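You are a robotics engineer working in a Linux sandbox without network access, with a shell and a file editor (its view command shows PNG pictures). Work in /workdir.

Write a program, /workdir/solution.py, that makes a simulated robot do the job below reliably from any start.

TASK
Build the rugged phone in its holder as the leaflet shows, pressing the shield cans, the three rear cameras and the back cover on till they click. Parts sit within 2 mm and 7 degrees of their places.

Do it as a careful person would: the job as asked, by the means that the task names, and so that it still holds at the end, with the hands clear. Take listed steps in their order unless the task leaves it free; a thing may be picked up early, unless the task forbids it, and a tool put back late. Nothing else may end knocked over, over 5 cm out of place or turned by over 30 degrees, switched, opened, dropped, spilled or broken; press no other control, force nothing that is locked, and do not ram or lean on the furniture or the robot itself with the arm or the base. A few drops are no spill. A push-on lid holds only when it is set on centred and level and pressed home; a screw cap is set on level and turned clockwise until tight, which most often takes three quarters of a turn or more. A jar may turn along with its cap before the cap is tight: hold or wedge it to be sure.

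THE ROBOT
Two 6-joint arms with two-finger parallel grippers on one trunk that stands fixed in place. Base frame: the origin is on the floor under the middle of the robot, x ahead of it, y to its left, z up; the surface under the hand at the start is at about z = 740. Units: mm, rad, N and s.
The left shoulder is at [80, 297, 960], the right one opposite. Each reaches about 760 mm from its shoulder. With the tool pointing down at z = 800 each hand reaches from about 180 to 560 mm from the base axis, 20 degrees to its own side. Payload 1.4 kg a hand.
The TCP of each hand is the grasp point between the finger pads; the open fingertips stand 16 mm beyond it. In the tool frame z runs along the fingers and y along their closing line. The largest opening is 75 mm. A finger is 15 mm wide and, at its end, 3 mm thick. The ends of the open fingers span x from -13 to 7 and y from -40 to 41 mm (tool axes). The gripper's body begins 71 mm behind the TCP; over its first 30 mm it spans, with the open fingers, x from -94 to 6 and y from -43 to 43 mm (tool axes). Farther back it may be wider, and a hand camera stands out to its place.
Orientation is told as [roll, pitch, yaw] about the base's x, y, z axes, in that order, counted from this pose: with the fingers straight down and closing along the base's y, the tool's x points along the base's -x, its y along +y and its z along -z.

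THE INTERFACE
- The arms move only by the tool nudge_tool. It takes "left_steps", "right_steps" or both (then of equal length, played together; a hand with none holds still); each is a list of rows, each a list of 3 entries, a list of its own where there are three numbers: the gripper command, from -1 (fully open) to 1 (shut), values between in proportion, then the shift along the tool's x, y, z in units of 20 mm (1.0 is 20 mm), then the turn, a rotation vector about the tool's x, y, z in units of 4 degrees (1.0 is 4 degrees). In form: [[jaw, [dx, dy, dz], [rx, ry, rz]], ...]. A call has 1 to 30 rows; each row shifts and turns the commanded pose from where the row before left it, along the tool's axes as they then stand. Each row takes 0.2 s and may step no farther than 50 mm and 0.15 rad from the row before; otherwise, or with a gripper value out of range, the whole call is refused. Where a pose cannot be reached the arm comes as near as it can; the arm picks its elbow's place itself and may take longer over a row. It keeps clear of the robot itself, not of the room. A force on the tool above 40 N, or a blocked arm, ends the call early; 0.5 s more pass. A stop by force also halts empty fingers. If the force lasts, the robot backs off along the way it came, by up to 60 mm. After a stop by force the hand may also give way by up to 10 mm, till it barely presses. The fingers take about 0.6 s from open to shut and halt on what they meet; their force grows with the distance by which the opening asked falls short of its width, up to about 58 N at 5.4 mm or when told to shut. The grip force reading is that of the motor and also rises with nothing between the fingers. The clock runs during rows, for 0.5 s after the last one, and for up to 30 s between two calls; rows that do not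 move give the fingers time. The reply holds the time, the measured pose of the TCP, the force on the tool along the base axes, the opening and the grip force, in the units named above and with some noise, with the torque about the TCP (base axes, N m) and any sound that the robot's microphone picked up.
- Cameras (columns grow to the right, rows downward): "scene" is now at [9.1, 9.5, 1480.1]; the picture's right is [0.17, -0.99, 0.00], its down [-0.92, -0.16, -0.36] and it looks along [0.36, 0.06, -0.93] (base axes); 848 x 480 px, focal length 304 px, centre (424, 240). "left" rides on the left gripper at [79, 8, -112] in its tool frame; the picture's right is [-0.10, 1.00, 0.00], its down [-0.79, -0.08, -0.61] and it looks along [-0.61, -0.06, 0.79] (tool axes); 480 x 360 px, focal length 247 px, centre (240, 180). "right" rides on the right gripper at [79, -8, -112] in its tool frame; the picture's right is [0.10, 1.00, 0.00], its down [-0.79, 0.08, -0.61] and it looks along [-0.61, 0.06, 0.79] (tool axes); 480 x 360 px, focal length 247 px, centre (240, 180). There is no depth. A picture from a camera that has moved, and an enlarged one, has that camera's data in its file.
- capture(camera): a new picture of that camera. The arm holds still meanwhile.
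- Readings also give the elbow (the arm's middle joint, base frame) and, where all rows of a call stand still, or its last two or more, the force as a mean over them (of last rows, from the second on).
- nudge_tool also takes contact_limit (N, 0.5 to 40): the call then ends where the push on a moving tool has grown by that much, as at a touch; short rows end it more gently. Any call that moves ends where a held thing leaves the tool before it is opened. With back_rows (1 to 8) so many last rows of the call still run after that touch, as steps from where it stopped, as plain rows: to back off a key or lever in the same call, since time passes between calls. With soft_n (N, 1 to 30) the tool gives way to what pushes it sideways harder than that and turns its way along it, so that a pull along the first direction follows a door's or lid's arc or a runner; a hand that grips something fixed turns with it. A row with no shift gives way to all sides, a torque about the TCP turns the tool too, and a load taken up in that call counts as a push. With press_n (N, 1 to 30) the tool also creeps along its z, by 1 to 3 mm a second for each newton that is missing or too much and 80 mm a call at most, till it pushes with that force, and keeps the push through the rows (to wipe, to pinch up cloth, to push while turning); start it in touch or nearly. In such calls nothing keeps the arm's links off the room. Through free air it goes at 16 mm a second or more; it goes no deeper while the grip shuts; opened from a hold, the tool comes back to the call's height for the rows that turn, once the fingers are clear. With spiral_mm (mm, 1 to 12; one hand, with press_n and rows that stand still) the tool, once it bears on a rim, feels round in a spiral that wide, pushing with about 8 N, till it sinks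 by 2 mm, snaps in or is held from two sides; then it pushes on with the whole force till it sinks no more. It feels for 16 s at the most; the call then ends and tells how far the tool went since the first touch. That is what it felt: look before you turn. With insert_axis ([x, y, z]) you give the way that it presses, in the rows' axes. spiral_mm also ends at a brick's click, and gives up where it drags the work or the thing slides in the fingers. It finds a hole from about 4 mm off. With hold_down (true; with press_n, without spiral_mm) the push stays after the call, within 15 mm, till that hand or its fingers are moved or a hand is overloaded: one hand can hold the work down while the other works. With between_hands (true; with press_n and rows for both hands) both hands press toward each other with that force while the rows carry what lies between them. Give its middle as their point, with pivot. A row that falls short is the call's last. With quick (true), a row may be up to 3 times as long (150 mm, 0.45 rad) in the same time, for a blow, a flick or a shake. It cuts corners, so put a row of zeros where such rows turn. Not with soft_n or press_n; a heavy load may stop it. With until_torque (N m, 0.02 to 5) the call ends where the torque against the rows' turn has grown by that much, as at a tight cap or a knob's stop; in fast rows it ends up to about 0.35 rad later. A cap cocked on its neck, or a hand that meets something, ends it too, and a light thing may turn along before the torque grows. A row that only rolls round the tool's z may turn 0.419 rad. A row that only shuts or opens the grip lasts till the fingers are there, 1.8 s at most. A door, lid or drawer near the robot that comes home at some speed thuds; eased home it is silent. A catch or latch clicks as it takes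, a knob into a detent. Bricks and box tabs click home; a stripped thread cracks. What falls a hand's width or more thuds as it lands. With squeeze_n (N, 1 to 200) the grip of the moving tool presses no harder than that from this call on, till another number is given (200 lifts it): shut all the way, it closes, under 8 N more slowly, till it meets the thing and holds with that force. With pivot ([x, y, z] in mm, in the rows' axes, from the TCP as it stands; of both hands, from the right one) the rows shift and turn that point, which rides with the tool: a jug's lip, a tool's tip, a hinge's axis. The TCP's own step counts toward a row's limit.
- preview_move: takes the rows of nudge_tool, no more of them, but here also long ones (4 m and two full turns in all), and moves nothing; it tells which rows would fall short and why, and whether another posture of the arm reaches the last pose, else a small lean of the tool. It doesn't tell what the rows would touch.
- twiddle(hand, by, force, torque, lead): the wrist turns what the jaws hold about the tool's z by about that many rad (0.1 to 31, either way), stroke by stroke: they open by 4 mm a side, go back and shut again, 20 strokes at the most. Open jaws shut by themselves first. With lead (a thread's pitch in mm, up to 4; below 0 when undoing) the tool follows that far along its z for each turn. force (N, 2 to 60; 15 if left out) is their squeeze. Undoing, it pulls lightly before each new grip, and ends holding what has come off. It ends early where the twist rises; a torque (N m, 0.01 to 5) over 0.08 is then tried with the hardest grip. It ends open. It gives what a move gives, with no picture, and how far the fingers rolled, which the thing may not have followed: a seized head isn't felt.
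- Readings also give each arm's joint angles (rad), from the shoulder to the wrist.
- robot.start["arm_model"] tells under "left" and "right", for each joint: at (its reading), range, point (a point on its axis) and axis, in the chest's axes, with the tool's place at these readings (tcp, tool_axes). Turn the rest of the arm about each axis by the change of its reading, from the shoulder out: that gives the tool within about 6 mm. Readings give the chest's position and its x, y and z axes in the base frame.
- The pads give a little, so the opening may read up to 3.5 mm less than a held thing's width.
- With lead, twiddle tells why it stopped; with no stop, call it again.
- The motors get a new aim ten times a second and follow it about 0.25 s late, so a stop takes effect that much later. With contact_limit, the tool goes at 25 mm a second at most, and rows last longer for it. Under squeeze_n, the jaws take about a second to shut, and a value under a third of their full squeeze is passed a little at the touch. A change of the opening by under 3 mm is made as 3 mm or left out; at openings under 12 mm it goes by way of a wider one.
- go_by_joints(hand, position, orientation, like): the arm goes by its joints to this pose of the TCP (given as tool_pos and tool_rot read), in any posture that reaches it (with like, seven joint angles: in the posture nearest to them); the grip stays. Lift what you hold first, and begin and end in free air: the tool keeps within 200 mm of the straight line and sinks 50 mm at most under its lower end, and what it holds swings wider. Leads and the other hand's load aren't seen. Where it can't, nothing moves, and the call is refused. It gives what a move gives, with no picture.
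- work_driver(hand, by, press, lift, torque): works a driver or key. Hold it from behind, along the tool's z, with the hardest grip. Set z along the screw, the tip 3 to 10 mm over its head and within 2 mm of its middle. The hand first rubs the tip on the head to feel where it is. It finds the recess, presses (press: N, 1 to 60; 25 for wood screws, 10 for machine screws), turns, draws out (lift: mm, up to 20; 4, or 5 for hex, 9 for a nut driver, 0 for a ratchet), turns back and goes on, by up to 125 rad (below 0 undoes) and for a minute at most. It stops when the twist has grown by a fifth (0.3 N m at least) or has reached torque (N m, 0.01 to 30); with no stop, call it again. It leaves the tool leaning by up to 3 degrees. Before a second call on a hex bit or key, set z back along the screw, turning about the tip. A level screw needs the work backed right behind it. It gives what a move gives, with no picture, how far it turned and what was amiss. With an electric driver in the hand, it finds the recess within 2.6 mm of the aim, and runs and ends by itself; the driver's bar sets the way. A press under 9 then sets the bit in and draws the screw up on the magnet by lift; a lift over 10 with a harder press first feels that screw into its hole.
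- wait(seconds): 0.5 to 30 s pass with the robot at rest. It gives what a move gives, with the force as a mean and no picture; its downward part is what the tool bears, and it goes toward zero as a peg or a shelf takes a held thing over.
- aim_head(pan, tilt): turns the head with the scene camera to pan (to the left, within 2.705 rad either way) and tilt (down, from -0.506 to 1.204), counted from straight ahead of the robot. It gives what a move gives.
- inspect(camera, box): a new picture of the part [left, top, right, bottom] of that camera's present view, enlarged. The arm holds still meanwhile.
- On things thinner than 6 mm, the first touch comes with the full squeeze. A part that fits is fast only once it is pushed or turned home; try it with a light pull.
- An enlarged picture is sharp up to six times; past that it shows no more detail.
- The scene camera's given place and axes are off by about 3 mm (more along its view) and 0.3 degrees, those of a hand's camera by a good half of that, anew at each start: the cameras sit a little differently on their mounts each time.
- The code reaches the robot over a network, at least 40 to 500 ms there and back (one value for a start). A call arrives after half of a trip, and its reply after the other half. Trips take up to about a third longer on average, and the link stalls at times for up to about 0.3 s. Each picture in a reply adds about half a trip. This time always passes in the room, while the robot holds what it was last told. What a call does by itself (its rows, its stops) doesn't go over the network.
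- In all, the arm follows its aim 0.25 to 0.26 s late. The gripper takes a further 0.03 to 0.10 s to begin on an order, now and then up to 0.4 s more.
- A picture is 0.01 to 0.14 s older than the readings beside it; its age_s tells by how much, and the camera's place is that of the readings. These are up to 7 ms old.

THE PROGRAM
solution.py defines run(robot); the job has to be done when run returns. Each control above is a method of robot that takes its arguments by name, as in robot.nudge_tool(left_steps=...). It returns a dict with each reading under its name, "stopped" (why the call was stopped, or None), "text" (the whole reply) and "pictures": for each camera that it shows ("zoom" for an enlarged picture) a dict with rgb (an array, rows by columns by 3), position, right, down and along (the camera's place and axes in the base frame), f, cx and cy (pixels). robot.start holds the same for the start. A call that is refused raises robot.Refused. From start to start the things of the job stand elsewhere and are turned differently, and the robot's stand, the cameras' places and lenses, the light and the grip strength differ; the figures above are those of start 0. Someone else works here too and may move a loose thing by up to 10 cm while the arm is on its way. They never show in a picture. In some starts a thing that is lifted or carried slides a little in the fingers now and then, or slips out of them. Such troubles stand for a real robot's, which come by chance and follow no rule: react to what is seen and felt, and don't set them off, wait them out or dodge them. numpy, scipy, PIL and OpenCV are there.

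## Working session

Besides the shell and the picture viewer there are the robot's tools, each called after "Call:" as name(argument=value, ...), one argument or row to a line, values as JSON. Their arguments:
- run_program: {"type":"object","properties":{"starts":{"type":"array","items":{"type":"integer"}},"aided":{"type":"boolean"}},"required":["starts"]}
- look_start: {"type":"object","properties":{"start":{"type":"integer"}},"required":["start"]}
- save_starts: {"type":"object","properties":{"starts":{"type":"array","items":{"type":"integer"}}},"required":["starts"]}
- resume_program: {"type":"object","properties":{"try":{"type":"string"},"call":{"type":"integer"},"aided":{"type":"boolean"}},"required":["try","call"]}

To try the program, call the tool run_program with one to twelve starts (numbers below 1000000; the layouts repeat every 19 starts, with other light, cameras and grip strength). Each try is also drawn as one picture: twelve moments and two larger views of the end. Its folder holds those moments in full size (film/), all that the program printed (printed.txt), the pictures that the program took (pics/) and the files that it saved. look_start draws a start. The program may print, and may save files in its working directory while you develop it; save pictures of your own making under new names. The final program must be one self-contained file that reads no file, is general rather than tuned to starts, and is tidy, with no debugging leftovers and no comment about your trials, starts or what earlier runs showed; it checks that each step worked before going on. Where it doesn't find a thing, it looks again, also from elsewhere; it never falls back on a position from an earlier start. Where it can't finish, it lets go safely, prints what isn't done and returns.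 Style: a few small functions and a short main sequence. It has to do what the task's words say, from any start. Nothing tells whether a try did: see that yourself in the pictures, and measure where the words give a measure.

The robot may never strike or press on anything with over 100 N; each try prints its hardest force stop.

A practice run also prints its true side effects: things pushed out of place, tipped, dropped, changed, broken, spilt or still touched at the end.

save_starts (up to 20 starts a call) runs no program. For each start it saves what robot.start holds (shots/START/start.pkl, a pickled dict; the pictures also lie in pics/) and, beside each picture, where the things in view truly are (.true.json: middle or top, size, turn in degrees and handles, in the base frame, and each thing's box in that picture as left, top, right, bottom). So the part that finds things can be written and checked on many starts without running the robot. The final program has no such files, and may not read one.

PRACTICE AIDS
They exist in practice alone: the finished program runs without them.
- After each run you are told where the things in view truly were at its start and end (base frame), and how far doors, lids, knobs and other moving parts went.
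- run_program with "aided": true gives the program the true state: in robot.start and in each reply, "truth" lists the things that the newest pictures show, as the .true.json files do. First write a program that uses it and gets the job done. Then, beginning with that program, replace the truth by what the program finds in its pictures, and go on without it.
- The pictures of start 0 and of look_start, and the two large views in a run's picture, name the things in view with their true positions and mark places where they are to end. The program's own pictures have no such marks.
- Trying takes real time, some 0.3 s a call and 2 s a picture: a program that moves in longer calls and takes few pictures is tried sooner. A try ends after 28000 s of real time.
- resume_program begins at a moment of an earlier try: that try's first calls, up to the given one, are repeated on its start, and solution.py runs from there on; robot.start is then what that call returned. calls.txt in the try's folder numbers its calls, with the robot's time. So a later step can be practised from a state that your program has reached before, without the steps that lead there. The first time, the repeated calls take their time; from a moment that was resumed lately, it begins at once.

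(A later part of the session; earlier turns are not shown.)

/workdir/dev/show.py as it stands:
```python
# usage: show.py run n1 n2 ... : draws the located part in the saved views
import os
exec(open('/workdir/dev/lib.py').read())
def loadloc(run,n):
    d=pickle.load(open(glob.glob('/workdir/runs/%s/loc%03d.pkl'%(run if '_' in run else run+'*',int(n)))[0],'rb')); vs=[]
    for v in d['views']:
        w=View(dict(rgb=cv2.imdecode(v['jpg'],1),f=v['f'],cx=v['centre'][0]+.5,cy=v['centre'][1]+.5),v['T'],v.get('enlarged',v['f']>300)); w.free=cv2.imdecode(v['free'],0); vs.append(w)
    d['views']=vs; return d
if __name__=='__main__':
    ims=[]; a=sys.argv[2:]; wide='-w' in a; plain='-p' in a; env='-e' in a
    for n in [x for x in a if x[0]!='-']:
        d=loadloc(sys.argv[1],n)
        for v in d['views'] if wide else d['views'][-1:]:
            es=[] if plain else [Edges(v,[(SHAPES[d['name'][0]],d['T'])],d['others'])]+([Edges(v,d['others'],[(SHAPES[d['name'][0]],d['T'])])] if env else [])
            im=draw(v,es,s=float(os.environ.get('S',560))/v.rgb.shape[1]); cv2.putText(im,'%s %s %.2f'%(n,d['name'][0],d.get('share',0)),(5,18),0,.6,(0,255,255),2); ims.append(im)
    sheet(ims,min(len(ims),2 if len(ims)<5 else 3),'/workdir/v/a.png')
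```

```bash
cd /workdir; cat dev/s2.py; echo -----; cat dev/t57.py; echo ----; cat dev/pre.py dev/hooks.py dev/none.py; echo ----; cat dev/drop.py
```

```text
def shades(view, things, step):
    """At every so many pixels: the picture's tone with the light's tint taken out, and the tone that the things should show there."""
    uv = np.moveaxis(np.indices(view.free.shape)[::-1, ::step, ::step], 0, 2)
    depth, colour = cast(things, view.T[:3, 3], view.rays(uv.reshape(-1, 2)))
    seen, due, free = tones(cv2.blur(view.rgb, (3, 3))[::step, ::step]), tones(colour.reshape(*uv.shape[:2], 3)), view.free[::step, ::step] > 0
    known = free & (depth.reshape(free.shape) < FAR)
    return seen - np.median((seen - due)[known if known.any() else free], 0), due


def from_above(middle, radius, scale):
    """An empty view of a square round a point from far above, with so many pixels to a mm, and the points that it shows."""
    size = 2 * int(radius * scale) + 1
    view = View({'rgb': np.zeros((size, size, 3)), 'f': FAR * scale, 'cx': size / 2, 'cy': size / 2},
                pose(np.add(middle, (0, 0, FAR)), turn('x', 180)))
    down, right = (np.indices((size, size)) - size // 2) / scale
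    return view, middle + np.dstack([right, -down, 0 * right])


def search(solids, view, known, middle, radius, scale, step):
    solids = np.asarray(solids)
    top = np.add(middle, (0, 0, np.median(solids[:, 5])))
    seen, points = from_above(top, radius, scale)
    model, spots = from_above(top, np.linalg.norm(np.abs(solids[:, :2]) + solids[:, 2:4], axis=1).max() + 8, scale)
    maps = view.pixels(points).astype(np.float32)
    seen.rgb, seen.free = view.sample(maps), cv2.remap(view.free, maps, None, cv2.INTER_NEAREST)
    depth, colour = cast([(solids, pose(middle))], model.T[:3, 3], unit(spots - model.T[:3, 3]).reshape(-1, 3))
    inside = depth.reshape(model.free.shape) < 2 * FAR
    colour, layers = colour.reshape(model.rgb.shape), []
    if known:
        colour[~inside] = MAT
        free = seen.free * (np.abs(points - MAT_MIDDLE)[..., :2] < np.add(MAT_SHAPE[0][2:4], (45, 80))).all(2)
        tone, due = (cv2.remap(layer.astype(np.float32), maps / 2, None, cv2.INTER_LINEAR) for layer in shades(view, known, 2))
        absent = np.min([np.linalg.norm(tone - np.roll(due, (a, b), (0, 1)), axis=2) for a in (-TOL, 0, TOL) for b in (-TOL, 0, TOL)], 0)
        seen.free = free * cv2.dilate(np.clip(absent / M1 - M2, 0, 1), np.ones((DIL, DIL)))
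        for paint in np.unique(colour[inside], axis=0):
            present = np.minimum(np.linalg.norm(tone - tones(paint), axis=2), CAP)
            mask = ((colour == paint).all(2) & inside).astype(np.float32)
            layers.append((((absent - present) / (absent + present + 0.1) * free).astype(np.float32),
                           W * (mask - K * cv2.GaussianBlur(mask, (0, 0), 5) * ~inside) / inside.sum()))
    slopes_seen, found = np.dstack(gradients(seen, 1)), []
    for yaw in range(-180, 180, step):
        def turned(picture):
            return cv2.warpAffine(picture.astype(np.float32), cv2.getRotationMatrix2D(model.centre, yaw, 1), model.free.shape, borderMode=cv2.BORDER_REPLICATE)
        model.rgb = turned(colour)
        slopes_due = np.dstack(gradients(model, 1))
        pairs = [*zip(cv2.split(slopes_seen), cv2.split(slopes_due / (slopes_due ** 2).sum())), *((layer, turned(mask)) for layer, mask in layers)]
        _, score, _, (u, v) = cv2.minMaxLoc(sum(cv2.filter2D(layer, -1, mask, borderType=cv2.BORDER_CONSTANT) for layer, mask in pairs))
        found.append((score, flat(*points[v, u, :2], middle[2], yaw)))
    return max(found, key=lambda match: match[0])
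-----
exec(open('/workdir/dev/show.py').read().split("if __name__")[0])
exec(open('/workdir/dev/s2.py').read()); cv2.setNumThreads(1)
TOL,M1,M2,DIL,CAP,W,K=2,0.12,0.9,7,9,1,0.6
for a in sys.argv[1:]: exec(a)
rows=pickle.load(open('/workdir/dev/surveys.pkl','rb')); out={}; bad=[]; t=time.time(); c=0
for k,(run,n,name,p,yaw) in enumerate(rows):
    if (name=='back cover' and k%4 or name=='camera bracket' and k%2) and not os.environ.get('ALL'): continue
    d=loadloc(run,n); v=d['views'][0]; s=SHAPES[name]
    vis=v.shows(v.pixels(p[None]))[0] and np.abs(p-d['args'][0])[:2].max()<150
    if not vis and k%3: continue
    sc,T=search(s,v,d['others'],*d['args']); c+=1
    ray=p-v.T[:3,3]; pp=p-ray/ray[2]*p[2]
    err=np.linalg.norm((T[:3,3]-pp)[:2]); dy=(yaw_of(T)-yaw+90)%180-90; ok=bool(err<9 and abs(dy)<20)
    out.setdefault((name,'ok' if ok else 'MISS' if vis else 'out'),[]).append(round(sc,2))
    if vis and not ok: bad.append('%s:%d %s'%(run[1:].replace('_start','/'),n,T[:2,3].round().astype(int)))
print(sys.argv[1:],round((time.time()-t)/c,1),'s each')
print(*('%s %s %d %s'%(k[0][-7:],k[1],len(out[k]),np.percentile(out[k],(0,50,100))) for k in sorted(out)),sep=' | ')
print(*bad,sep='; ')
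----
import pickle
ORG={0:(410,86),1:(560,-64),2:(510,-14),3:(410,-14),4:(460,86),5:(460,86),6:(510,-14),7:(460,86),8:(460,36),9:(510,86),10:(410,86),11:(460,-14),12:(560,136),13:(410,86),14:(510,36),15:(510,-14),16:(460,36),17:(510,136),18:(510,86)}
np.set_printoptions(precision=2,suppress=True,linewidth=200)
def say(*a):
    with open('log.txt','a') as f: print(*a,file=f)
def kit_things(skip=()):
    return [(BOARD,np.eye(4)),(HOLDER,np.eye(4)),(FRAME,np.eye(4))]+[(SHAPES[n],flat(k[0],k[1],FOAM,k[4])) for n,k in KIT.items() if n in SHAPES and n not in skip and n!='camera bracket']
def true_origin(robot):
    t={x['name']:x for x in robot.start['truth']}
    k=[n for n in ('earpiece','main board','loudspeaker','charging coil','sim reader','large camera','port guard') if n in t][0]
    O=np.array(t[k]['centre'])-[*KIT[k][:2],0]; O[2]=748
    return O
import time
T0=time.time()
def draw(view,edges,s=2,reach=3):
    im=cv2.resize(view.rgb.astype(np.uint8)[...,::-1],None,fx=s,fy=s,interpolation=cv2.INTER_CUBIC)
    m=cv2.resize(view.free,im.shape[1::-1],interpolation=cv2.INTER_NEAREST)==0
    im[m]=im[m]//2+np.array([60,0,60],np.uint8)
    for e in edges:
        if not len(e.points): continue
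        f,st=peaks(e.responses(reach),np.zeros(len(e.points)),1.0)
        for p,ok in zip(view.pixels(e.points),(st>.35)&(abs(f)<1.2)):
            cv2.circle(im,tuple(np.rint(((p+.5)*s-.5)*16).astype(int)),16,(0,255,0) if ok else (0,0,255),-1,cv2.LINE_AA,4)
    return im
_locate=locate; COUNT=[0]
def locate(solids,guess,views,others,spread,reach=0,axes=np.eye(4)):
    T,share=_locate(solids,guess,views,others,spread,reach,axes)
    if reach: return T,share
    COUNT[0]+=1
    name=[n for n in SHAPES if SHAPES[n] is solids]
    pickle.dump(dict(name=name,guess=guess,T=T,share=share,spread=spread,reach=reach,axes=axes,others=[(np.asarray(s,np.float32),t) for s,t in others],views=[dict(jpg=cv2.imencode('.png',v.rgb.astype(np.uint8))[1],f=v.f,centre=v.centre,enlarged=v.enlarged,free=cv2.imencode('.png',v.free)[1],T=v.T) for v in views]),open('loc%03d.pkl'%COUNT[0],'wb'))
    with open('log.txt','a') as f: f.write('[%d]'%COUNT[0])
    return T,share
def brief(T):
    s=step_of(T); return '%s %s'%(s[:3],np.degrees(s[3:]).round(1))
_search=search
def search(solids,view,known,*a):
    COUNT[0]+=1; v=view
    pickle.dump(dict(name=[n for n in SHAPES if SHAPES[n] is solids],args=a,others=[(np.asarray(s,np.float32),t) for s,t in known],views=[dict(jpg=cv2.imencode('.png',v.rgb.astype(np.uint8))[1],f=v.f,centre=v.centre,enlarged=True,free=cv2.imencode('.png',v.free)[1],T=v.T)]),open('loc%03d.pkl'%COUNT[0],'wb'))
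    with open('log.txt','a') as f: f.write('[%d]'%COUNT[0])
    return _search(solids,view,known,*a)
def resumed(robot,start,upto,extra={}):
    """A bench at a later moment: the parts before upto lie in the phone."""
    first=pickle.load(open('/workdir/shots/%d/start.pkl'%(start%19),'rb'))
    now=dict(robot.start); now['arm_model']=first['arm_model']; pics={}
    for side in ('left','right'):
        pics[side]=robot.capture(camera=side)['pictures'][side]
    now['pictures']=pics
    now.update({k:v for k,v in robot.wait(seconds=0.5).items() if k!='pictures'}); robot.start=now
    bench=Bench(robot)
    for arm in bench.arms: arm.errors[9:12]=*ORG[start%19],748; arm.jaw=arm.width
    bench.where.pop('camera bracket')
    for name in list(PARTS)[:list(PARTS).index(upto) if upto else None]: bench.where[name]=bench.goal(name)
    bench.where.update(extra)
    return bench
_run=run
def run(robot):
    cap=robot.capture
    def capture(**k):
        r=cap(**k)
        if 'truth' in r:
            with open('truth.pkl','ab') as f: pickle.dump((COUNT[0],r['clock'] if 'clock' in r else None,r['truth']),f)
        return r
    try: robot.capture=capture
    except Exception as e: say('no hook',e)
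    _run(robot)
def pack(v): return dict(jpg=cv2.imencode('.png',v.rgb.astype(np.uint8))[1],f=v.f,centre=v.centre,enlarged=v.enlarged,free=cv2.imencode('.png',v.free)[1],T=v.T)
def dump_looks():
    _look=Arm.look
    def look(self,things,others=(),close=None):
        before=self.pose(); views=_look(self,things,others,close); COUNT[0]+=1
        pickle.dump(dict(name=['look'],before=before@self.mount,T=self.pose(),share=self.share[-1],mount=self.mount,things=[(np.asarray(s,np.float32),t) for s,t in things],others=[(np.asarray(s,np.float32),t) for s,t in others],views=[pack(v) for v in views]),open('loc%03d.pkl'%COUNT[0],'wb'))
        say('   look',COUNT[0],self.pose()[:3,3],'change',(self.pose()-before)[:3,3])
        return views
    Arm.look=look
----
# practice only: lets go of parts in mid-carry, to exercise the recovery
WHICH=['main board','camera bracket','charge port board','port guard','battery','charging coil','back cover']
TIMES=1
rng=np.random.default_rng(); DROPS=Counter(); NOW=[None]
_come_down=Arm.come_down
def come_down(self,target,height=20,before=None):
    name=NOW[0]
    if name and before is not None:
        NOW[0]=None; DROPS[name]+=1
        k=int(rng.uniform(0.15,1.0)*len(before))+1
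        self.send(before[:k]); say('DROPPING',name,self.pose()[:3,3],round(k/len(before),2))
        self.grip(75); self.grip(0)
        self.robot.capture(camera='scene')
        raise Stopped('the held thing left the tool')
    _come_down(self,target,height,before)
Arm.come_down=come_down
_put=put
def put(bench,grip,goal):
    NOW[0]=grip.name if DROPS[grip.name]<TIMES else None
    _put(bench,grip,goal)
def _run(robot):
    bench=Bench(robot)
    find_mat(bench)
    bracket = bench.where.pop('camera bracket')
    for arm in bench.arms: take_bearings(bench, arm)
    find(bench, 'back cover', pose(2 * MAT_MIDDLE)); find(bench, 'camera bracket', bracket)
    for arm in bench.arms[::-1]: calibrate(bench, arm)
    for name in WHICH:
        try: fit_part(bench,name); say('DONE',name,round(time.time()-T0))
        except Failed as why:
            say('GAVE UP',why)
            if bench.grip: lay_aside(bench)
    for arm in bench.arms: arm.park()
```

```bash
cd /workdir; grep -h "FAILED" runs/0[45]*/log.txt | sed 's/\[[0-9]*\]//g' | cut -c1-70 | sed 's/ \[(.*//' | sort | uniq -c | sort -rn | head -40; ls runs | sed 's/_.*//' | uniq -c | tail -25; cat dev/ev.sh; cat dev/st4.py
```

```text
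     18 FAILED main board no grip suits the main board
     15 FAILED far antenna strip no grip suits the far antenna strip
     13 FAILED charging coil the fingers missed the charging coil
     10 FAILED back cover no grip suits the back cover
      9 FAILED port guard the fingers do not get round the port guard
      9 FAILED camera bracket no grip suits the camera bracket
      8 FAILED port guard the port guard lies amiss
      5 FAILED main board the main board does not seat
      5 FAILED battery the fingers do not get round the battery
      4 FAILED port guard the held thing left the tool
      4 FAILED main board the held thing left the tool
      4 FAILED charging coil the held thing left the tool
      4 FAILED charge port board the held thing left the tool
      4 FAILED camera bracket the held thing left the tool
      4 FAILED battery the held thing left the tool
      4 FAILED back cover the held thing left the tool
      3 FAILED port guard the fingers missed the port guard
      3 FAILED far antenna strip the far antenna strip lies amiss
      3 FAILED charging coil the fingers do not get round the charging coil
      3 FAILED charging coil the charging coil does not seat
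      3 FAILED camera bracket the robot's body is in the way
      3 FAILED battery the battery lies amiss
      3 FAILED back cover the back cover does not seat
      2 FAILED port guard the port guard does not seat
      2 FAILED long shield can the long shield can does not seat
      2 FAILED far antenna strip the fingers missed the far antenna strip
      2 FAILED charge port board the charge port board lies amiss
      2 FAILED camera bracket the camera bracket lies amiss
      2 FAILED camera bracket the camera bracket is not where it was
      2 FAILED battery the fingers missed the battery
      2 FAILED battery stopped in row 15 (right hand): the held thing left the
      1 FAILED small camera the small camera lies amiss
      1 FAILED sim reader the fingers do not get round the sim reader
      1 FAILED sim reader a pose is out of reach
      1 FAILED short shield can the short shield can lies amiss
      1 FAILED port guard stopped in row 16 (right hand): the force on the too
      1 FAILED port guard stopped in row 11 (right hand): the held thing left 
      1 FAILED port guard a pose is out of reach
      1 FAILED loudspeaker the loudspeaker lies amiss
      1 FAILED long shield can the long shield can lies amiss
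      1 033
      4 034
      1 035
      2 036
      1 037
      2 038
      4 039
      1 040
      1 041
      1 042
      6 043
      1 044
      1 045
      4 046
      2 047
      8 048
      1 049
      1 050
      1 051
      1 052
      2 053
      8 054
      8 055
     12 056
      4 057
#!/bin/bash
# only the notable events of runs
for r in "$@"; do echo "== $r"; sed 's/np.float64//g; s/\(\[[0-9]*\]\)*\(\[[0-9]*\]\)/\2/' /workdir/runs/$r/log.txt | grep -E "FAILED|GAVE|NO BEAR|not found|STOP|down [2-9]|clearing|laying|press.* (29|36) |Trace" | cut -c1-${W:-130} | uniq -c | sed 's/^ *1 //' | head -${N:-25}; done
import re,sys,glob,numpy as np
np.set_printoptions(precision=1,suppress=True,linewidth=200)
P={};K={}
for f in sum((sorted(glob.glob('/workdir/runs/%s*/log.txt'%a)) for a in sys.argv[1:]),[]):
    held=False
    for l in open(f):
        l=re.sub(r'^(\[\d+\])+','',l.replace('np.float64',''))
        m=re.match(r'([a-z ]+) (left|right) (\d+) (-?\d+) cost',l)
        if m: name=m[1]; held=False; tag=f.split('/')[3][2:].replace('_start','/')+' %s%s/%s'%(m[2][0],m[3],m[4])
        if l.startswith('  gripped'): held=True
        if l.startswith('  released'): held=None
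        if l.startswith('    settle') and int(l.split()[1])>0 and held is not None:
            v=np.array(re.findall(r'\[([-\d. e]+)\]',l)[0].split(),float); (P if held else K).setdefault(name,[]).append((v,tag))
for D in (P,K):
    a=np.array([v for k in D for v,t in D[k]]); print(len(a),np.percentile(a,(0.5,2,10,50,90,98,99.5),axis=0).T)
    for k in D:
        w=[(v,t) for v,t in D[k] if v[2]<-3.5]
        if w: print('  ',k,len(D[k]),'; '.join('%s %s'%(t,v) for v,t in w))
```

```bash
cd /workdir; grep -l "not where it was" runs/*/log.txt; python3 dev/st4.py 056; cat dev/t56.py
```

```text
runs/034_start22/log.txt
runs/034_start38/log.txt
runs/039_start20/log.txt
runs/039_start22/log.txt
runs/039_start31/log.txt
runs/043_start20/log.txt
runs/043_start23/log.txt
runs/054_start30/log.txt
runs/055_start58/log.txt
runs/057_start6/log.txt
466 [[-2.3 -1.9 -1.1 -0.1  0.9  1.4  1.9]
 [-2.1 -1.5 -1.  -0.1  1.   1.6  2.1]
 [-4.2 -3.1 -1.9 -0.2  1.6  3.1  4.4]]
   medium camera 18 6/63 l270/15 [-1.   0.4 -3.7]
   vibration motor 26 6/72 r330/5 [-1.   0.3 -4. ]
   sim reader 26 6/73 r0/15 [-0.5  0.  -4.1]
   battery 26 6/64 r90/20 [-1.4  1.3 -4.2]; 6/66 r90/35 [-0.6  1.3 -6.8]
   back cover 26 6/77 r0/20 [-2.3 -2.  -7.6]
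627 [[-2.3 -1.6 -1.  -0.   1.   1.5  2.1]
 [-2.2 -1.6 -0.9  0.1  1.1  1.9  2.4]
 [-3.9 -2.2 -1.3 -0.1  1.2  2.1  2.9]]
   earpiece 44 6/66 l270/5 [-2.3  0.8 -5.7]
   far antenna strip 41 6/77 r0/30 [-2.3  0.2 -4. ]
   battery 38 6/62 l270/25 [-2.  -1.4 -6.3]; 6/62 l270/25 [-1.  -2.5 -4.9]
exec(open('/workdir/dev/show.py').read().split("if __name__")[0])
src=open('/workdir/src/d_vision.py').read(); a=src.index('def search'); b=src.index('def fingertip')
code=src[a:b]
for old,new in zip(sys.argv[1::2],sys.argv[2::2]):
    assert old in code,old
    code=code.replace(old,new)
exec(code); cv2.setNumThreads(1)
rows=pickle.load(open('/workdir/dev/surveys.pkl','rb')); out={}; bad=[]
for k,(run,n,name,p,yaw) in enumerate(rows):
    if name=='back cover' and k%4 or name=='camera bracket' and k%2 and not os.environ.get('ALL'): continue
    d=loadloc(run,n); v=d['views'][0]; s=SHAPES[name]
    vis=v.shows(v.pixels(p[None]))[0] and np.abs(p-d['args'][0])[:2].max()<150
    sc,T=search(s,v,d['others'],*d['args'])
    ray=p-v.T[:3,3]; pp=p-ray/ray[2]*p[2]
    err=np.linalg.norm((T[:3,3]-pp)[:2]); dy=(yaw_of(T)-yaw+90)%180-90; ok=bool(err<9 and abs(dy)<20)
    out.setdefault((name,'ok' if ok else 'MISS' if vis else 'out'),[]).append(round(sc,2))
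    if vis and not ok: bad.append('%s:%d %s'%(run[1:].replace('_start','/'),n,T[:2,3].round().astype(int)))
print(sys.argv[1:])
for k in sorted(out): print(k,len(out[k]),np.percentile(out[k],(0,50,100)))
print(*bad,sep='; ')
```

```bash
cd /workdir; grep -H "not where it was" runs/*/log.txt | sed 's/\[[0-9]*\]//g' | cut -c1-140; ls runs/056_start74 | grep -v loc; cat runs/056_start74/printed.txt
```

```text
runs/034_start22/log.txt:FAILED selfie camera the selfie camera is not where it was [('left', 24.1, False), ('right', 75.1, False)]
runs/034_start38/log.txt:FAILED main board the main board is not where it was [('left', 57.0, False), ('right', 75.0, False)]
runs/034_start38/log.txt:FAILED near antenna strip the near antenna strip is not where it was [('left', 16.9, False), ('right', 32.0, False)
runs/039_start20/log.txt:FAILED small camera the small camera is not where it was [('left', 16.8), ('right', 16.0)] False
runs/039_start22/log.txt:FAILED camera bracket the camera bracket is not where it was [('left', 56.8), ('right', 0.0)] False
runs/039_start31/log.txt:FAILED far antenna strip the far antenna strip is not where it was [('left', 25.9), ('right', 17.0)] False
runs/039_start31/log.txt:FAILED far antenna strip the far antenna strip is not where it was [('left', 25.9), ('right', 75.1)] False
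runs/039_start31/log.txt:FAILED far antenna strip the far antenna strip is not where it was [('left', 25.9), ('right', 75.1)] False
runs/039_start31/log.txt:FAILED far antenna strip the far antenna strip is not where it was [('left', 25.9), ('right', 75.1)] False
runs/039_start31/log.txt:FAILED far antenna strip the far antenna strip is not where it was [('left', 25.9), ('right', 75.1)] False
runs/039_start31/log.txt:FAILED far antenna strip the far antenna strip is not where it was [('left', 25.9), ('right', 75.1)] False
runs/039_start31/log.txt:FAILED far antenna strip the far antenna strip is not where it was [('left', 25.9), ('right', 75.1)] False
runs/039_start31/log.txt:FAILED far antenna strip the far antenna strip is not where it was [('left', 25.9), ('right', 75.1)] False
runs/039_start31/log.txt:FAILED far antenna strip the far antenna strip is not where it was [('left', 25.9), ('right', 75.1)] False
runs/043_start20/log.txt:FAILED large camera the large camera is not where it was [('left', 38.9), ('right', 0.0)] False
runs/043_start23/log.txt:FAILED far antenna strip the far antenna strip is not where it was [('left', 28.6), ('right', 32.1)] False
runs/043_start23/log.txt:FAILED battery the battery is not where it was [('left', 75.0), ('right', 23.0)] False
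runs/054_start30/log.txt:FAILED camera bracket the camera bracket is not where it was [('left', 56.9), ('right', 75.0)] False
runs/055_start58/log.txt:FAILED camera bracket the camera bracket is not where it was [('left', 47.0), ('right', 57.0)] False
runs/057_start6/log.txt:FAILED back cover the back cover is not where it was [('left', 75.0), ('right', 46.5)] False
calls.txt
film
film.png
log.txt
pics
printed.txt
solution.py
truth.pkl
Stopped because the charge port board is not to be found. Not fitted: charge port board, port guard, far antenna strip, near antenna strip, battery, charging coil, back cover.
```

```bash
cd /workdir; for r in 056_start77 056_start66 056_start64 056_start61 056_start62; do echo == $r; sed 's/\[[0-9]*\]//g' runs/$r/log.txt | awk '/^(battery|back cover) (left|right)/{p=1; print} /^DONE/{p=0} p&&/gripped/{q=1} /released/{q=0} p&&q' | cut -c1-150; done
```

```text
== 056_start77
battery right 270 -15 cost 3.14 [np.float64(21.0), np.float64(12.0)]  clock 1538.7
  gripped 53.3 of 54 in hand [-0.64  0.05  1.  ] [-0.09 -0.16 -0.12]
STOP stopped in row 6 (right hand): the held thing left the tool; the commanded pose is now the measured one [ 3.2  0.  -1. ] 9.4 stopped in row 6 (ri
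FAILED battery stopped in row 6 (right hand): the held thing left the tool; the commanded pose is now the measured one [('left', 46.8), ('right', 0.0)
battery right 90 30 cost 4.09 [np.float64(21.0), np.float64(12.0)]  clock 1616.5
  gripped 52.9 of 54 in hand [1.23 0.92 0.68] [0.18 0.13 0.01]
    settle 0 [0.94 1.9  0.51]
    settle 1 [-0.36  1.27 -0.66]
    settle 2 [-0.47  1.61 -1.75]
    settle 3 [ 0.69  2.3  -2.46]
  down 0 rim 9.3 1.7 [0.77 0.7 ] [-0.05  0.58  0.69] [0.4 0.  0.2] F [0.8 0.  0.2]  width 52.9
back cover right 0 20 cost 4.61 [np.float64(5.0), np.float64(5.0)]  clock 1728.1
  gripped 67.3 of 70.0 in hand [ 0.85 -0.33  0.59] [ 0.09 -0.29 -0.37]
    settle 0 [-1.32  0.24  1.54]
    settle 1 [-2.27 -2.02 -7.62]
    settle 2 [-0.82 -1.23 -0.81]
    settle 3 [-0.3   0.76 -0.7 ]
  down 0 rim 12.2 2.3 [0.88 0.87] [ 0.98 -0.98  0.97] [ 0.  -0.1  0. ] F [-5.8 -2.5  0. ]  width 70.9
== 056_start66
battery right 90 35 cost 4.21 [np.float64(21.0), np.float64(12.0)]  clock 1568.3
  gripped 53.0 of 54 in hand [ 0.82 -0.39  0.33] [0.09 0.03 0.09]
    settle 0 [1.07 3.3  0.98]
    settle 1 [-0.6  1.3 -6.8]
    settle 2 [-1.39  1.02 -1.58]
    settle 3 [-0.39  1.01  0.5 ]
  down 0 rim 9.4 1.7 [0.8 0.7] [-0.06  0.26  0.77] [0.6 0.2 0.2] F [-5.8 -3.1  0. ]  width 53.0
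back cover left 0 5 cost 3.22 [np.float64(5.0), np.float64(5.0)]  clock 1701.9
  gripped 67.7 of 70.0 in hand [-1.05  1.83  0.05] [-0.05 -0.02 -0.11]
    settle 0 [-1.7   0.19  5.34]
    settle 1 [ 0.6  -0.76  1.08]
  down 0 rim 12.2 2.3 [0.96 0.96] [-0.17 -0.35  1.27] [-0.2 -0.1  0.1] F [-4.1  1.6  0.7]  width 71.1
== 056_start64
battery right 90 20 cost 1.08 [np.float64(21.0), np.float64(12.0)]  clock 1154.4
  gripped 53.1 of 54 in hand [ 0.87 -0.05 -0.34] [-0.03 -0.06 -0.01]
    settle 0 [-0.58  3.29  0.41]
    settle 1 [-1.54 -0.42  0.65]
    settle 2 [-1.42  1.32 -4.21]
    settle 3 [ 0.26  0.08 -1.13]
  down 0 rim 9.3 1.7 [0.78 0.67] [ 0.03 -0.17  0.01] [ 0.2  0.2 -0.1] F [-0.3 -2.   1.7]  width 53.1
back cover left 90 5 cost 0.2 [np.float64(22.0), 12] ('via', array([-140.,   20.,    0.]), np.float64(-15.000000000000002)) clock 1252.5
  gripped 24.3 of 25.5 in hand [-1.68 -0.92 -0.15] [-0.04 -0.21  0.18]
    settle 0 [ 1.55 -0.95  4.36]
    settle 1 [0.78 0.52 0.67]
  down 0 rim 0.0 2.3 [0.81 0.8 ] [-1.76  0.95 -0.17] [-0.1  0.1 -0.2] F [-1.2 -0.1  0.1]  width 24.3
back cover left 0 5 cost 3.22 [np.float64(5.0), np.float64(5.0)]  clock 1297.3
  gripped 67.5 of 70.0 in hand [ 0.63 -0.01  0.25] [-0.16 -0.05  0.1 ]
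    settle 0 [-0.6   0.48  4.38]
    settle 1 [0.02 0.13 1.1 ]
  down 0 rim 12.2 2.3 [0.97 0.96] [ 0.01 -0.89  1.49] [-0.4 -0.2  0. ] F [-1.7  1.2  1. ]  width 71.1
== 056_start61
battery right 90 25 cost 1.87 [np.float64(21.0), np.float64(12.0)]  clock 1429.6
  gripped 52.9 of 54 in hand [-1.33  0.38 -0.1 ] [ 0.2  -0.16 -0.2 ]
    settle 0 [-0.    1.11  3.42]
    settle 1 [-1.12  0.61 -3.16]
    settle 2 [-1.59 -1.07 -1.63]
    settle 3 [-0.74 -0.67 -0.73]
  down 0 rim 9.3 1.7 [0.78 0.62] [ 0.49 -0.05  0.14] [0.3 0.2 0.2] F [-6.  -4.1 -0.5]  width 52.9
back cover left 0 5 cost 3.22 [np.float64(5.0), np.float64(5.0)]  clock 1573.2
  gripped 67.6 of 70.0 in hand [-0.29  0.73  0.35] [ 0.08 -0.08  0.26]
    settle 0 [1.38 0.9  4.38]
    settle 1 [-0.08 -0.1   1.64]
    settle 2 [ 0.35 -0.78 -0.31]
  down 0 rim 12.3 2.3 [0.97 0.97] [-0.21 -1.03  1.23] [-0.2  0.1 -0.3] F [-3.7  1.6 -0.6]  width 71.2
== 056_start62
battery left 270 25 cost 1.87 [np.float64(21.0), np.float64(12.0)]  clock 1141.1
  gripped 53.1 of 54 in hand [0.86 0.15 0.2 ] [-0.   -0.13 -0.04]
    settle 0 [-2.23  0.96  4.85]
    settle 1 [-0.55  1.41  0.06]
    settle 2 [-0.02 -0.56  0.1 ]
  down 0 rim 9.3 1.7 [0.65 0.61] [ 0.43 -0.41  0.3 ] [-0.6  0.1 -0.1] F [0.8 0.5 0.2]  width 53.1
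back cover left 0 0 cost 3.45 [np.float64(5.0), np.float64(5.0)]  clock 1309.0
  gripped 67.8 of 70.0 in hand [-1.16  1.03 -0.01] [0.18 0.1  0.04]
    settle 0 [-0.48 -0.59  4.12]
    settle 1 [-0.02  0.81  0.83]
    settle 2 [0.23 0.12 0.38]
  down 0 rim 12.3 2.3 [0.99 0.99] [ 0.22 -0.62  0.67] [ 0.  -0.2  0.1] F [-1.8  0.7  1.4]  width 71.1
```

```bash
cd /workdir; cat dev/dr.sh; for r in 057_start6 057_start8 057_start17 057_start4; do echo == $r; sed 's/\[[0-9]*\]//g; s/np.float64//g' runs/$r/log.txt | awk '/^main board (left|right)/{p=1} /^(DONE|GAVE)/{if(p)print; p=0} p' | grep -v "settle" | uniq | head -22 | cut -c1-170; done
```

```text
#!/bin/bash
for r in "$@"; do echo "== $r"; sed 's/np.float64//g; s/\(\[[0-9]*\]\)*\(\[[0-9]*\]\)/\2/' /workdir/runs/$r/log.txt | grep -E "DROPPING|FAILED|GAVE|NO BEAR|not found|clearing|laying|DONE|AGAIN|Trace" | grep -v 'the held thing' | sed 's/\[(.left.*//; s/^\(AGAIN [a-z ]*\).*\] \(\[.*\]\)/\1\2/' | cut -c1-90 | awk -v n=${N:-3} '{k=$1" "$2" "$3; if(k~/^(AGAIN|FAILED| *not)/){c[k]++; if(c[k]>n) next} else delete c; print}' | uniq -c | sed 's/^ *1 //'; done
== 057_start6
main board left 0 15 cost 0.51 [(22.0), (12.0)]  clock 135.8
    see [0.93 0.92] 0.81 [ 0.09  0.01 -0.17] [-0.  -0.1  0. ]
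    see [0.9  0.91] 0.81 [-0.   -0.    0.02] [ 0. -0.  0.]
    see [0.91 0.91] 0.82 [ 0.06 -0.03 -0.06] [ 0.1 -0.  -0. ]
    see [0.91 0.91] 0.81 [-0.16  0.18  0.22] [-0.1 -0.  -0. ]
  gripped 34.1 of 35 in hand [-0.13  1.9   0.34] [-0.1 -0.1  0. ]
DROPPING main board [  3.93 107.88  53.18] 0.6
FAILED main board the held thing left the tool [('left', 0.0), ('right', 75.0)] True
  released [0. 0. 0.] [-0.   0.   0.1] 0.4
   examined main board [0.28 0.21 0.13 0.18] [ 18.92 108.85  12.47] 7.0 lean 37.9 evidence 0.06 ground [ 0.  14.8]
  not found: this is not the main board
  search main board [  3.01 108.01   0.  ] 0.131 [  9.93 109.55   0.  ] 0
   examined main board [0.82 0.2  0.17 0.15] [  2.57 107.92   7.53] -0.0 lean 26.3 evidence 0.48 ground [ 0.  14.8]
AGAIN main board [ 2.57 60.42 -9.97] [-26.3  -0.1  -0. ]
FAILED main board no grip suits the main board [('left', 75.0), ('right', 75.0)] False
   examined main board [0.86 0.2  0.19 0.18] [  2.54 107.94   7.66] -0.0 lean 26.4 evidence 0.47 ground [ 0.  14.8]
AGAIN main board [ 2.54 60.44 -9.84] [-26.4  -0.1  -0. ]
FAILED main board no grip suits the main board [('left', 75.0), ('right', 75.0)] False
   examined main board [0.85 0.2  0.2  0.17] [  2.5  107.95   7.65] -0.0 lean 26.5 evidence 0.47 ground [ 0.  14.8]
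AGAIN main board [ 2.5  60.45 -9.85] [-26.5  -0.1  -0.1]
FAILED main board no grip suits the main board [('left', 75.0), ('right', 75.0)] False
   examined main board [0.84 0.2  0.2  0.17] [  2.5  107.96   7.69] -0.1 lean 26.5 evidence 0.47 ground [ 0.  14.8]
== 057_start8
main board left 0 5 cost 0.2 [(22.0), (12.0)]  clock 254.8
    see [0.84 0.84] 0.79 [-0.12  0.08 -0.04] [-0.1 -0.1 -0.1]
    see [0.85 0.85] 0.71 [ 0.05  0.02 -0.06] [0.  0.  0.1]
  gripped 34.0 of 35 in hand [ 0.31 -0.86 -0.61] [ 0.04 -0.21 -0.13]
DROPPING main board [ 2.59 97.45 52.36] 0.67
FAILED main board the held thing left the tool [('left', 0.0), ('right', 75.0)] True
  released [0. 0. 0.] [0. 0. 0.] 0.0
   examined main board [0.15 0.09 0.1  0.08] [-6.32 97.35 51.72] 0.1 lean 23.7 evidence -0.44 ground [ 0.  15.4]
  not found: this is not the main board
  search main board [ 4.33 96.31  0.  ] 0.08 [-4.9 64.   0. ] -180
  not found: nothing here looks like the main board
  search main board [ 0 90  0] 0.074 [ 5.38 66.15  0.  ] 6
  not found: nothing here looks like the main board
  search main board [-150   90    0] 0.051 [-135.38   88.46    0.  ] -180
  not found: nothing here looks like the main board
  search main board [  0 260   0] 0.036 [-21.54 142.31   0.  ] -174
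  not found: nothing here looks like the main board
  search main board [  0 -90   0] 0.074 [  3.08 -42.31   0.  ] 0
  not found: nothing here looks like the main board
  search main board [-150  260    0] 0.071 [-229.23  254.62    0.  ] 90
  not found: nothing here looks like the main board
  search main board [-150  -90    0] 0.059 [-150.    -55.38    0.  ] 0
== 057_start17
main board left 0 5 cost 0.2 [(22.0), (12.0)]  clock 145.7
    see [0.91 0.89] 0.83 [-0.06  0.03 -0.07] [-0.  -0.   0.1]
    see [0.88 0.88] 0.79 [ 0.08 -0.2  -0.01] [-0.   0.  -0.1]
    see [0.87 0.88] 0.79 [-0.06  0.48 -0.07] [-0.1 -0.1  0.1]
  gripped 34.0 of 35 in hand [-0.68  2.3  -0.66] [-0.05  0.06  0.04]
DROPPING main board [-0.28 78.15 54.2 ] 0.8
FAILED main board the held thing left the tool [('left', 0.0), ('right', 75.0)] True
  released [0. 0. 0.] [0. 0. 0.] 0.5
   examined main board [0.44 0.15 0.19 0.13] [ 4.96 77.67 18.18] 0.1 lean 0.4 evidence 0.1 ground [11.55 17.9 ]
  not found: this is not the main board
  search main board [-0.52 77.61  0.  ] 0.193 [10.25 74.54  0.  ] 0
   examined main board [0.83 0.13 0.2  0.12] [-0.79 77.46 18.25] 0.1 lean 0.2 evidence 0.48 ground [11.55 17.9 ]
   level 0.79 [-0.66 77.42 18.05] 0.1
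AGAIN main board [-0.66 29.92  0.55] [0.1 0.  0.1]
main board left 0 5 cost 2.7 [(22.0), (12.0)]  clock 231.0
    see [0.9  0.87] 0.78 [ 0.19  0.12 -0.22] [-0.1 -0.1 -0.1]
    see [0.89 0.81] 0.74 [ 0.12  0.16 -0.03] [-0.1  0.1 -0.1]
    see [0.88 0.77] 0.72 [-0.7   0.14 -0.47] [-0. -0. -0.]
    see [0.88 0.81] 0.74 [ 0.74 -0.31  0.6 ] [ 0.  0. -0.]
    see [0.87 0.81] 0.74 [-0.04  0.26  0.01] [-0.1  0.   0.1]
  gripped 34.0 of 35 in hand [1.6  0.48 0.4 ] [-0.07 -0.14 -0.08]
  down 0 rim 7.9 2.2 [0.88 0.8 ] [-0.33  0.39  1.23] [-0.2  0.1  0. ] F [ 2.7 -0.2  2.4]  width 34.0
== 057_start4
main board left 0 5 cost 0.2 [(22.0), (12.0)]  clock 160.6
    see [0.88 0.88] 0.81 [ 0.03  0.03 -0.24] [-0.  0. -0.]
    see [0.86 0.86] 0.78 [-0.05 -0.03  0.09] [-0.1 -0.   0. ]
  gripped 34.0 of 35 in hand [-0.1  -0.15 -0.43] [-0.01  0.06 -0.13]
DROPPING main board [  1.59 135.07  53.44] 0.4
FAILED main board the held thing left the tool [('left', 0.0), ('right', 75.1)] True
  released [0. 0. 0.] [ 0.1  -0.02  0.1 ] -0.4
   examined main board [0.29 0.15 0.19 0.19] [ 19.78 132.56   2.9 ] 179.5 lean 19.4 evidence -0.0 ground [0. 0.]
  not found: this is not the main board
  search main board [  2.3  134.69   0.  ] 0.219 [  3.83 133.92   0.  ] 0
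   examined main board [0.86 0.16 0.21 0.14] [  1.81 134.91   3.99] 0.2 lean 14.4 evidence 0.39 ground [0.   7.85]
AGAIN main board [  1.81  87.41 -13.51] [14.4  0.1  0.2]
FAILED main board no grip suits the main board [('left', 74.7), ('right', 75.1)] False
   examined main board [0.87 0.15 0.22 0.17] [  1.81 134.95   4.01] 0.2 lean 14.4 evidence 0.4 ground [0.   7.85]
AGAIN main board [  1.81  87.45 -13.49] [14.4  0.1  0.2]
FAILED main board no grip suits the main board [('left', 74.7), ('right', 75.1)] False
   examined main board [0.87 0.15 0.21 0.17] [  1.81 134.93   3.97] 0.2 lean 14.3 evidence 0.39 ground [0.   7.85]
AGAIN main board [  1.81  87.43 -13.53] [14.3  0.   0.2]
FAILED main board no grip suits the main board [('left', 74.7), ('right', 75.1)] False
   examined main board [0.87 0.15 0.21 0.16] [  1.85 134.93   3.95] 0.2 lean 14.3 evidence 0.4 ground [0.   7.85]
AGAIN main board [  1.85  87.43 -13.55] [14.3  0.1  0.2]
FAILED main board no grip suits the main board [('left', 74.7), ('right', 75.1)] False
```

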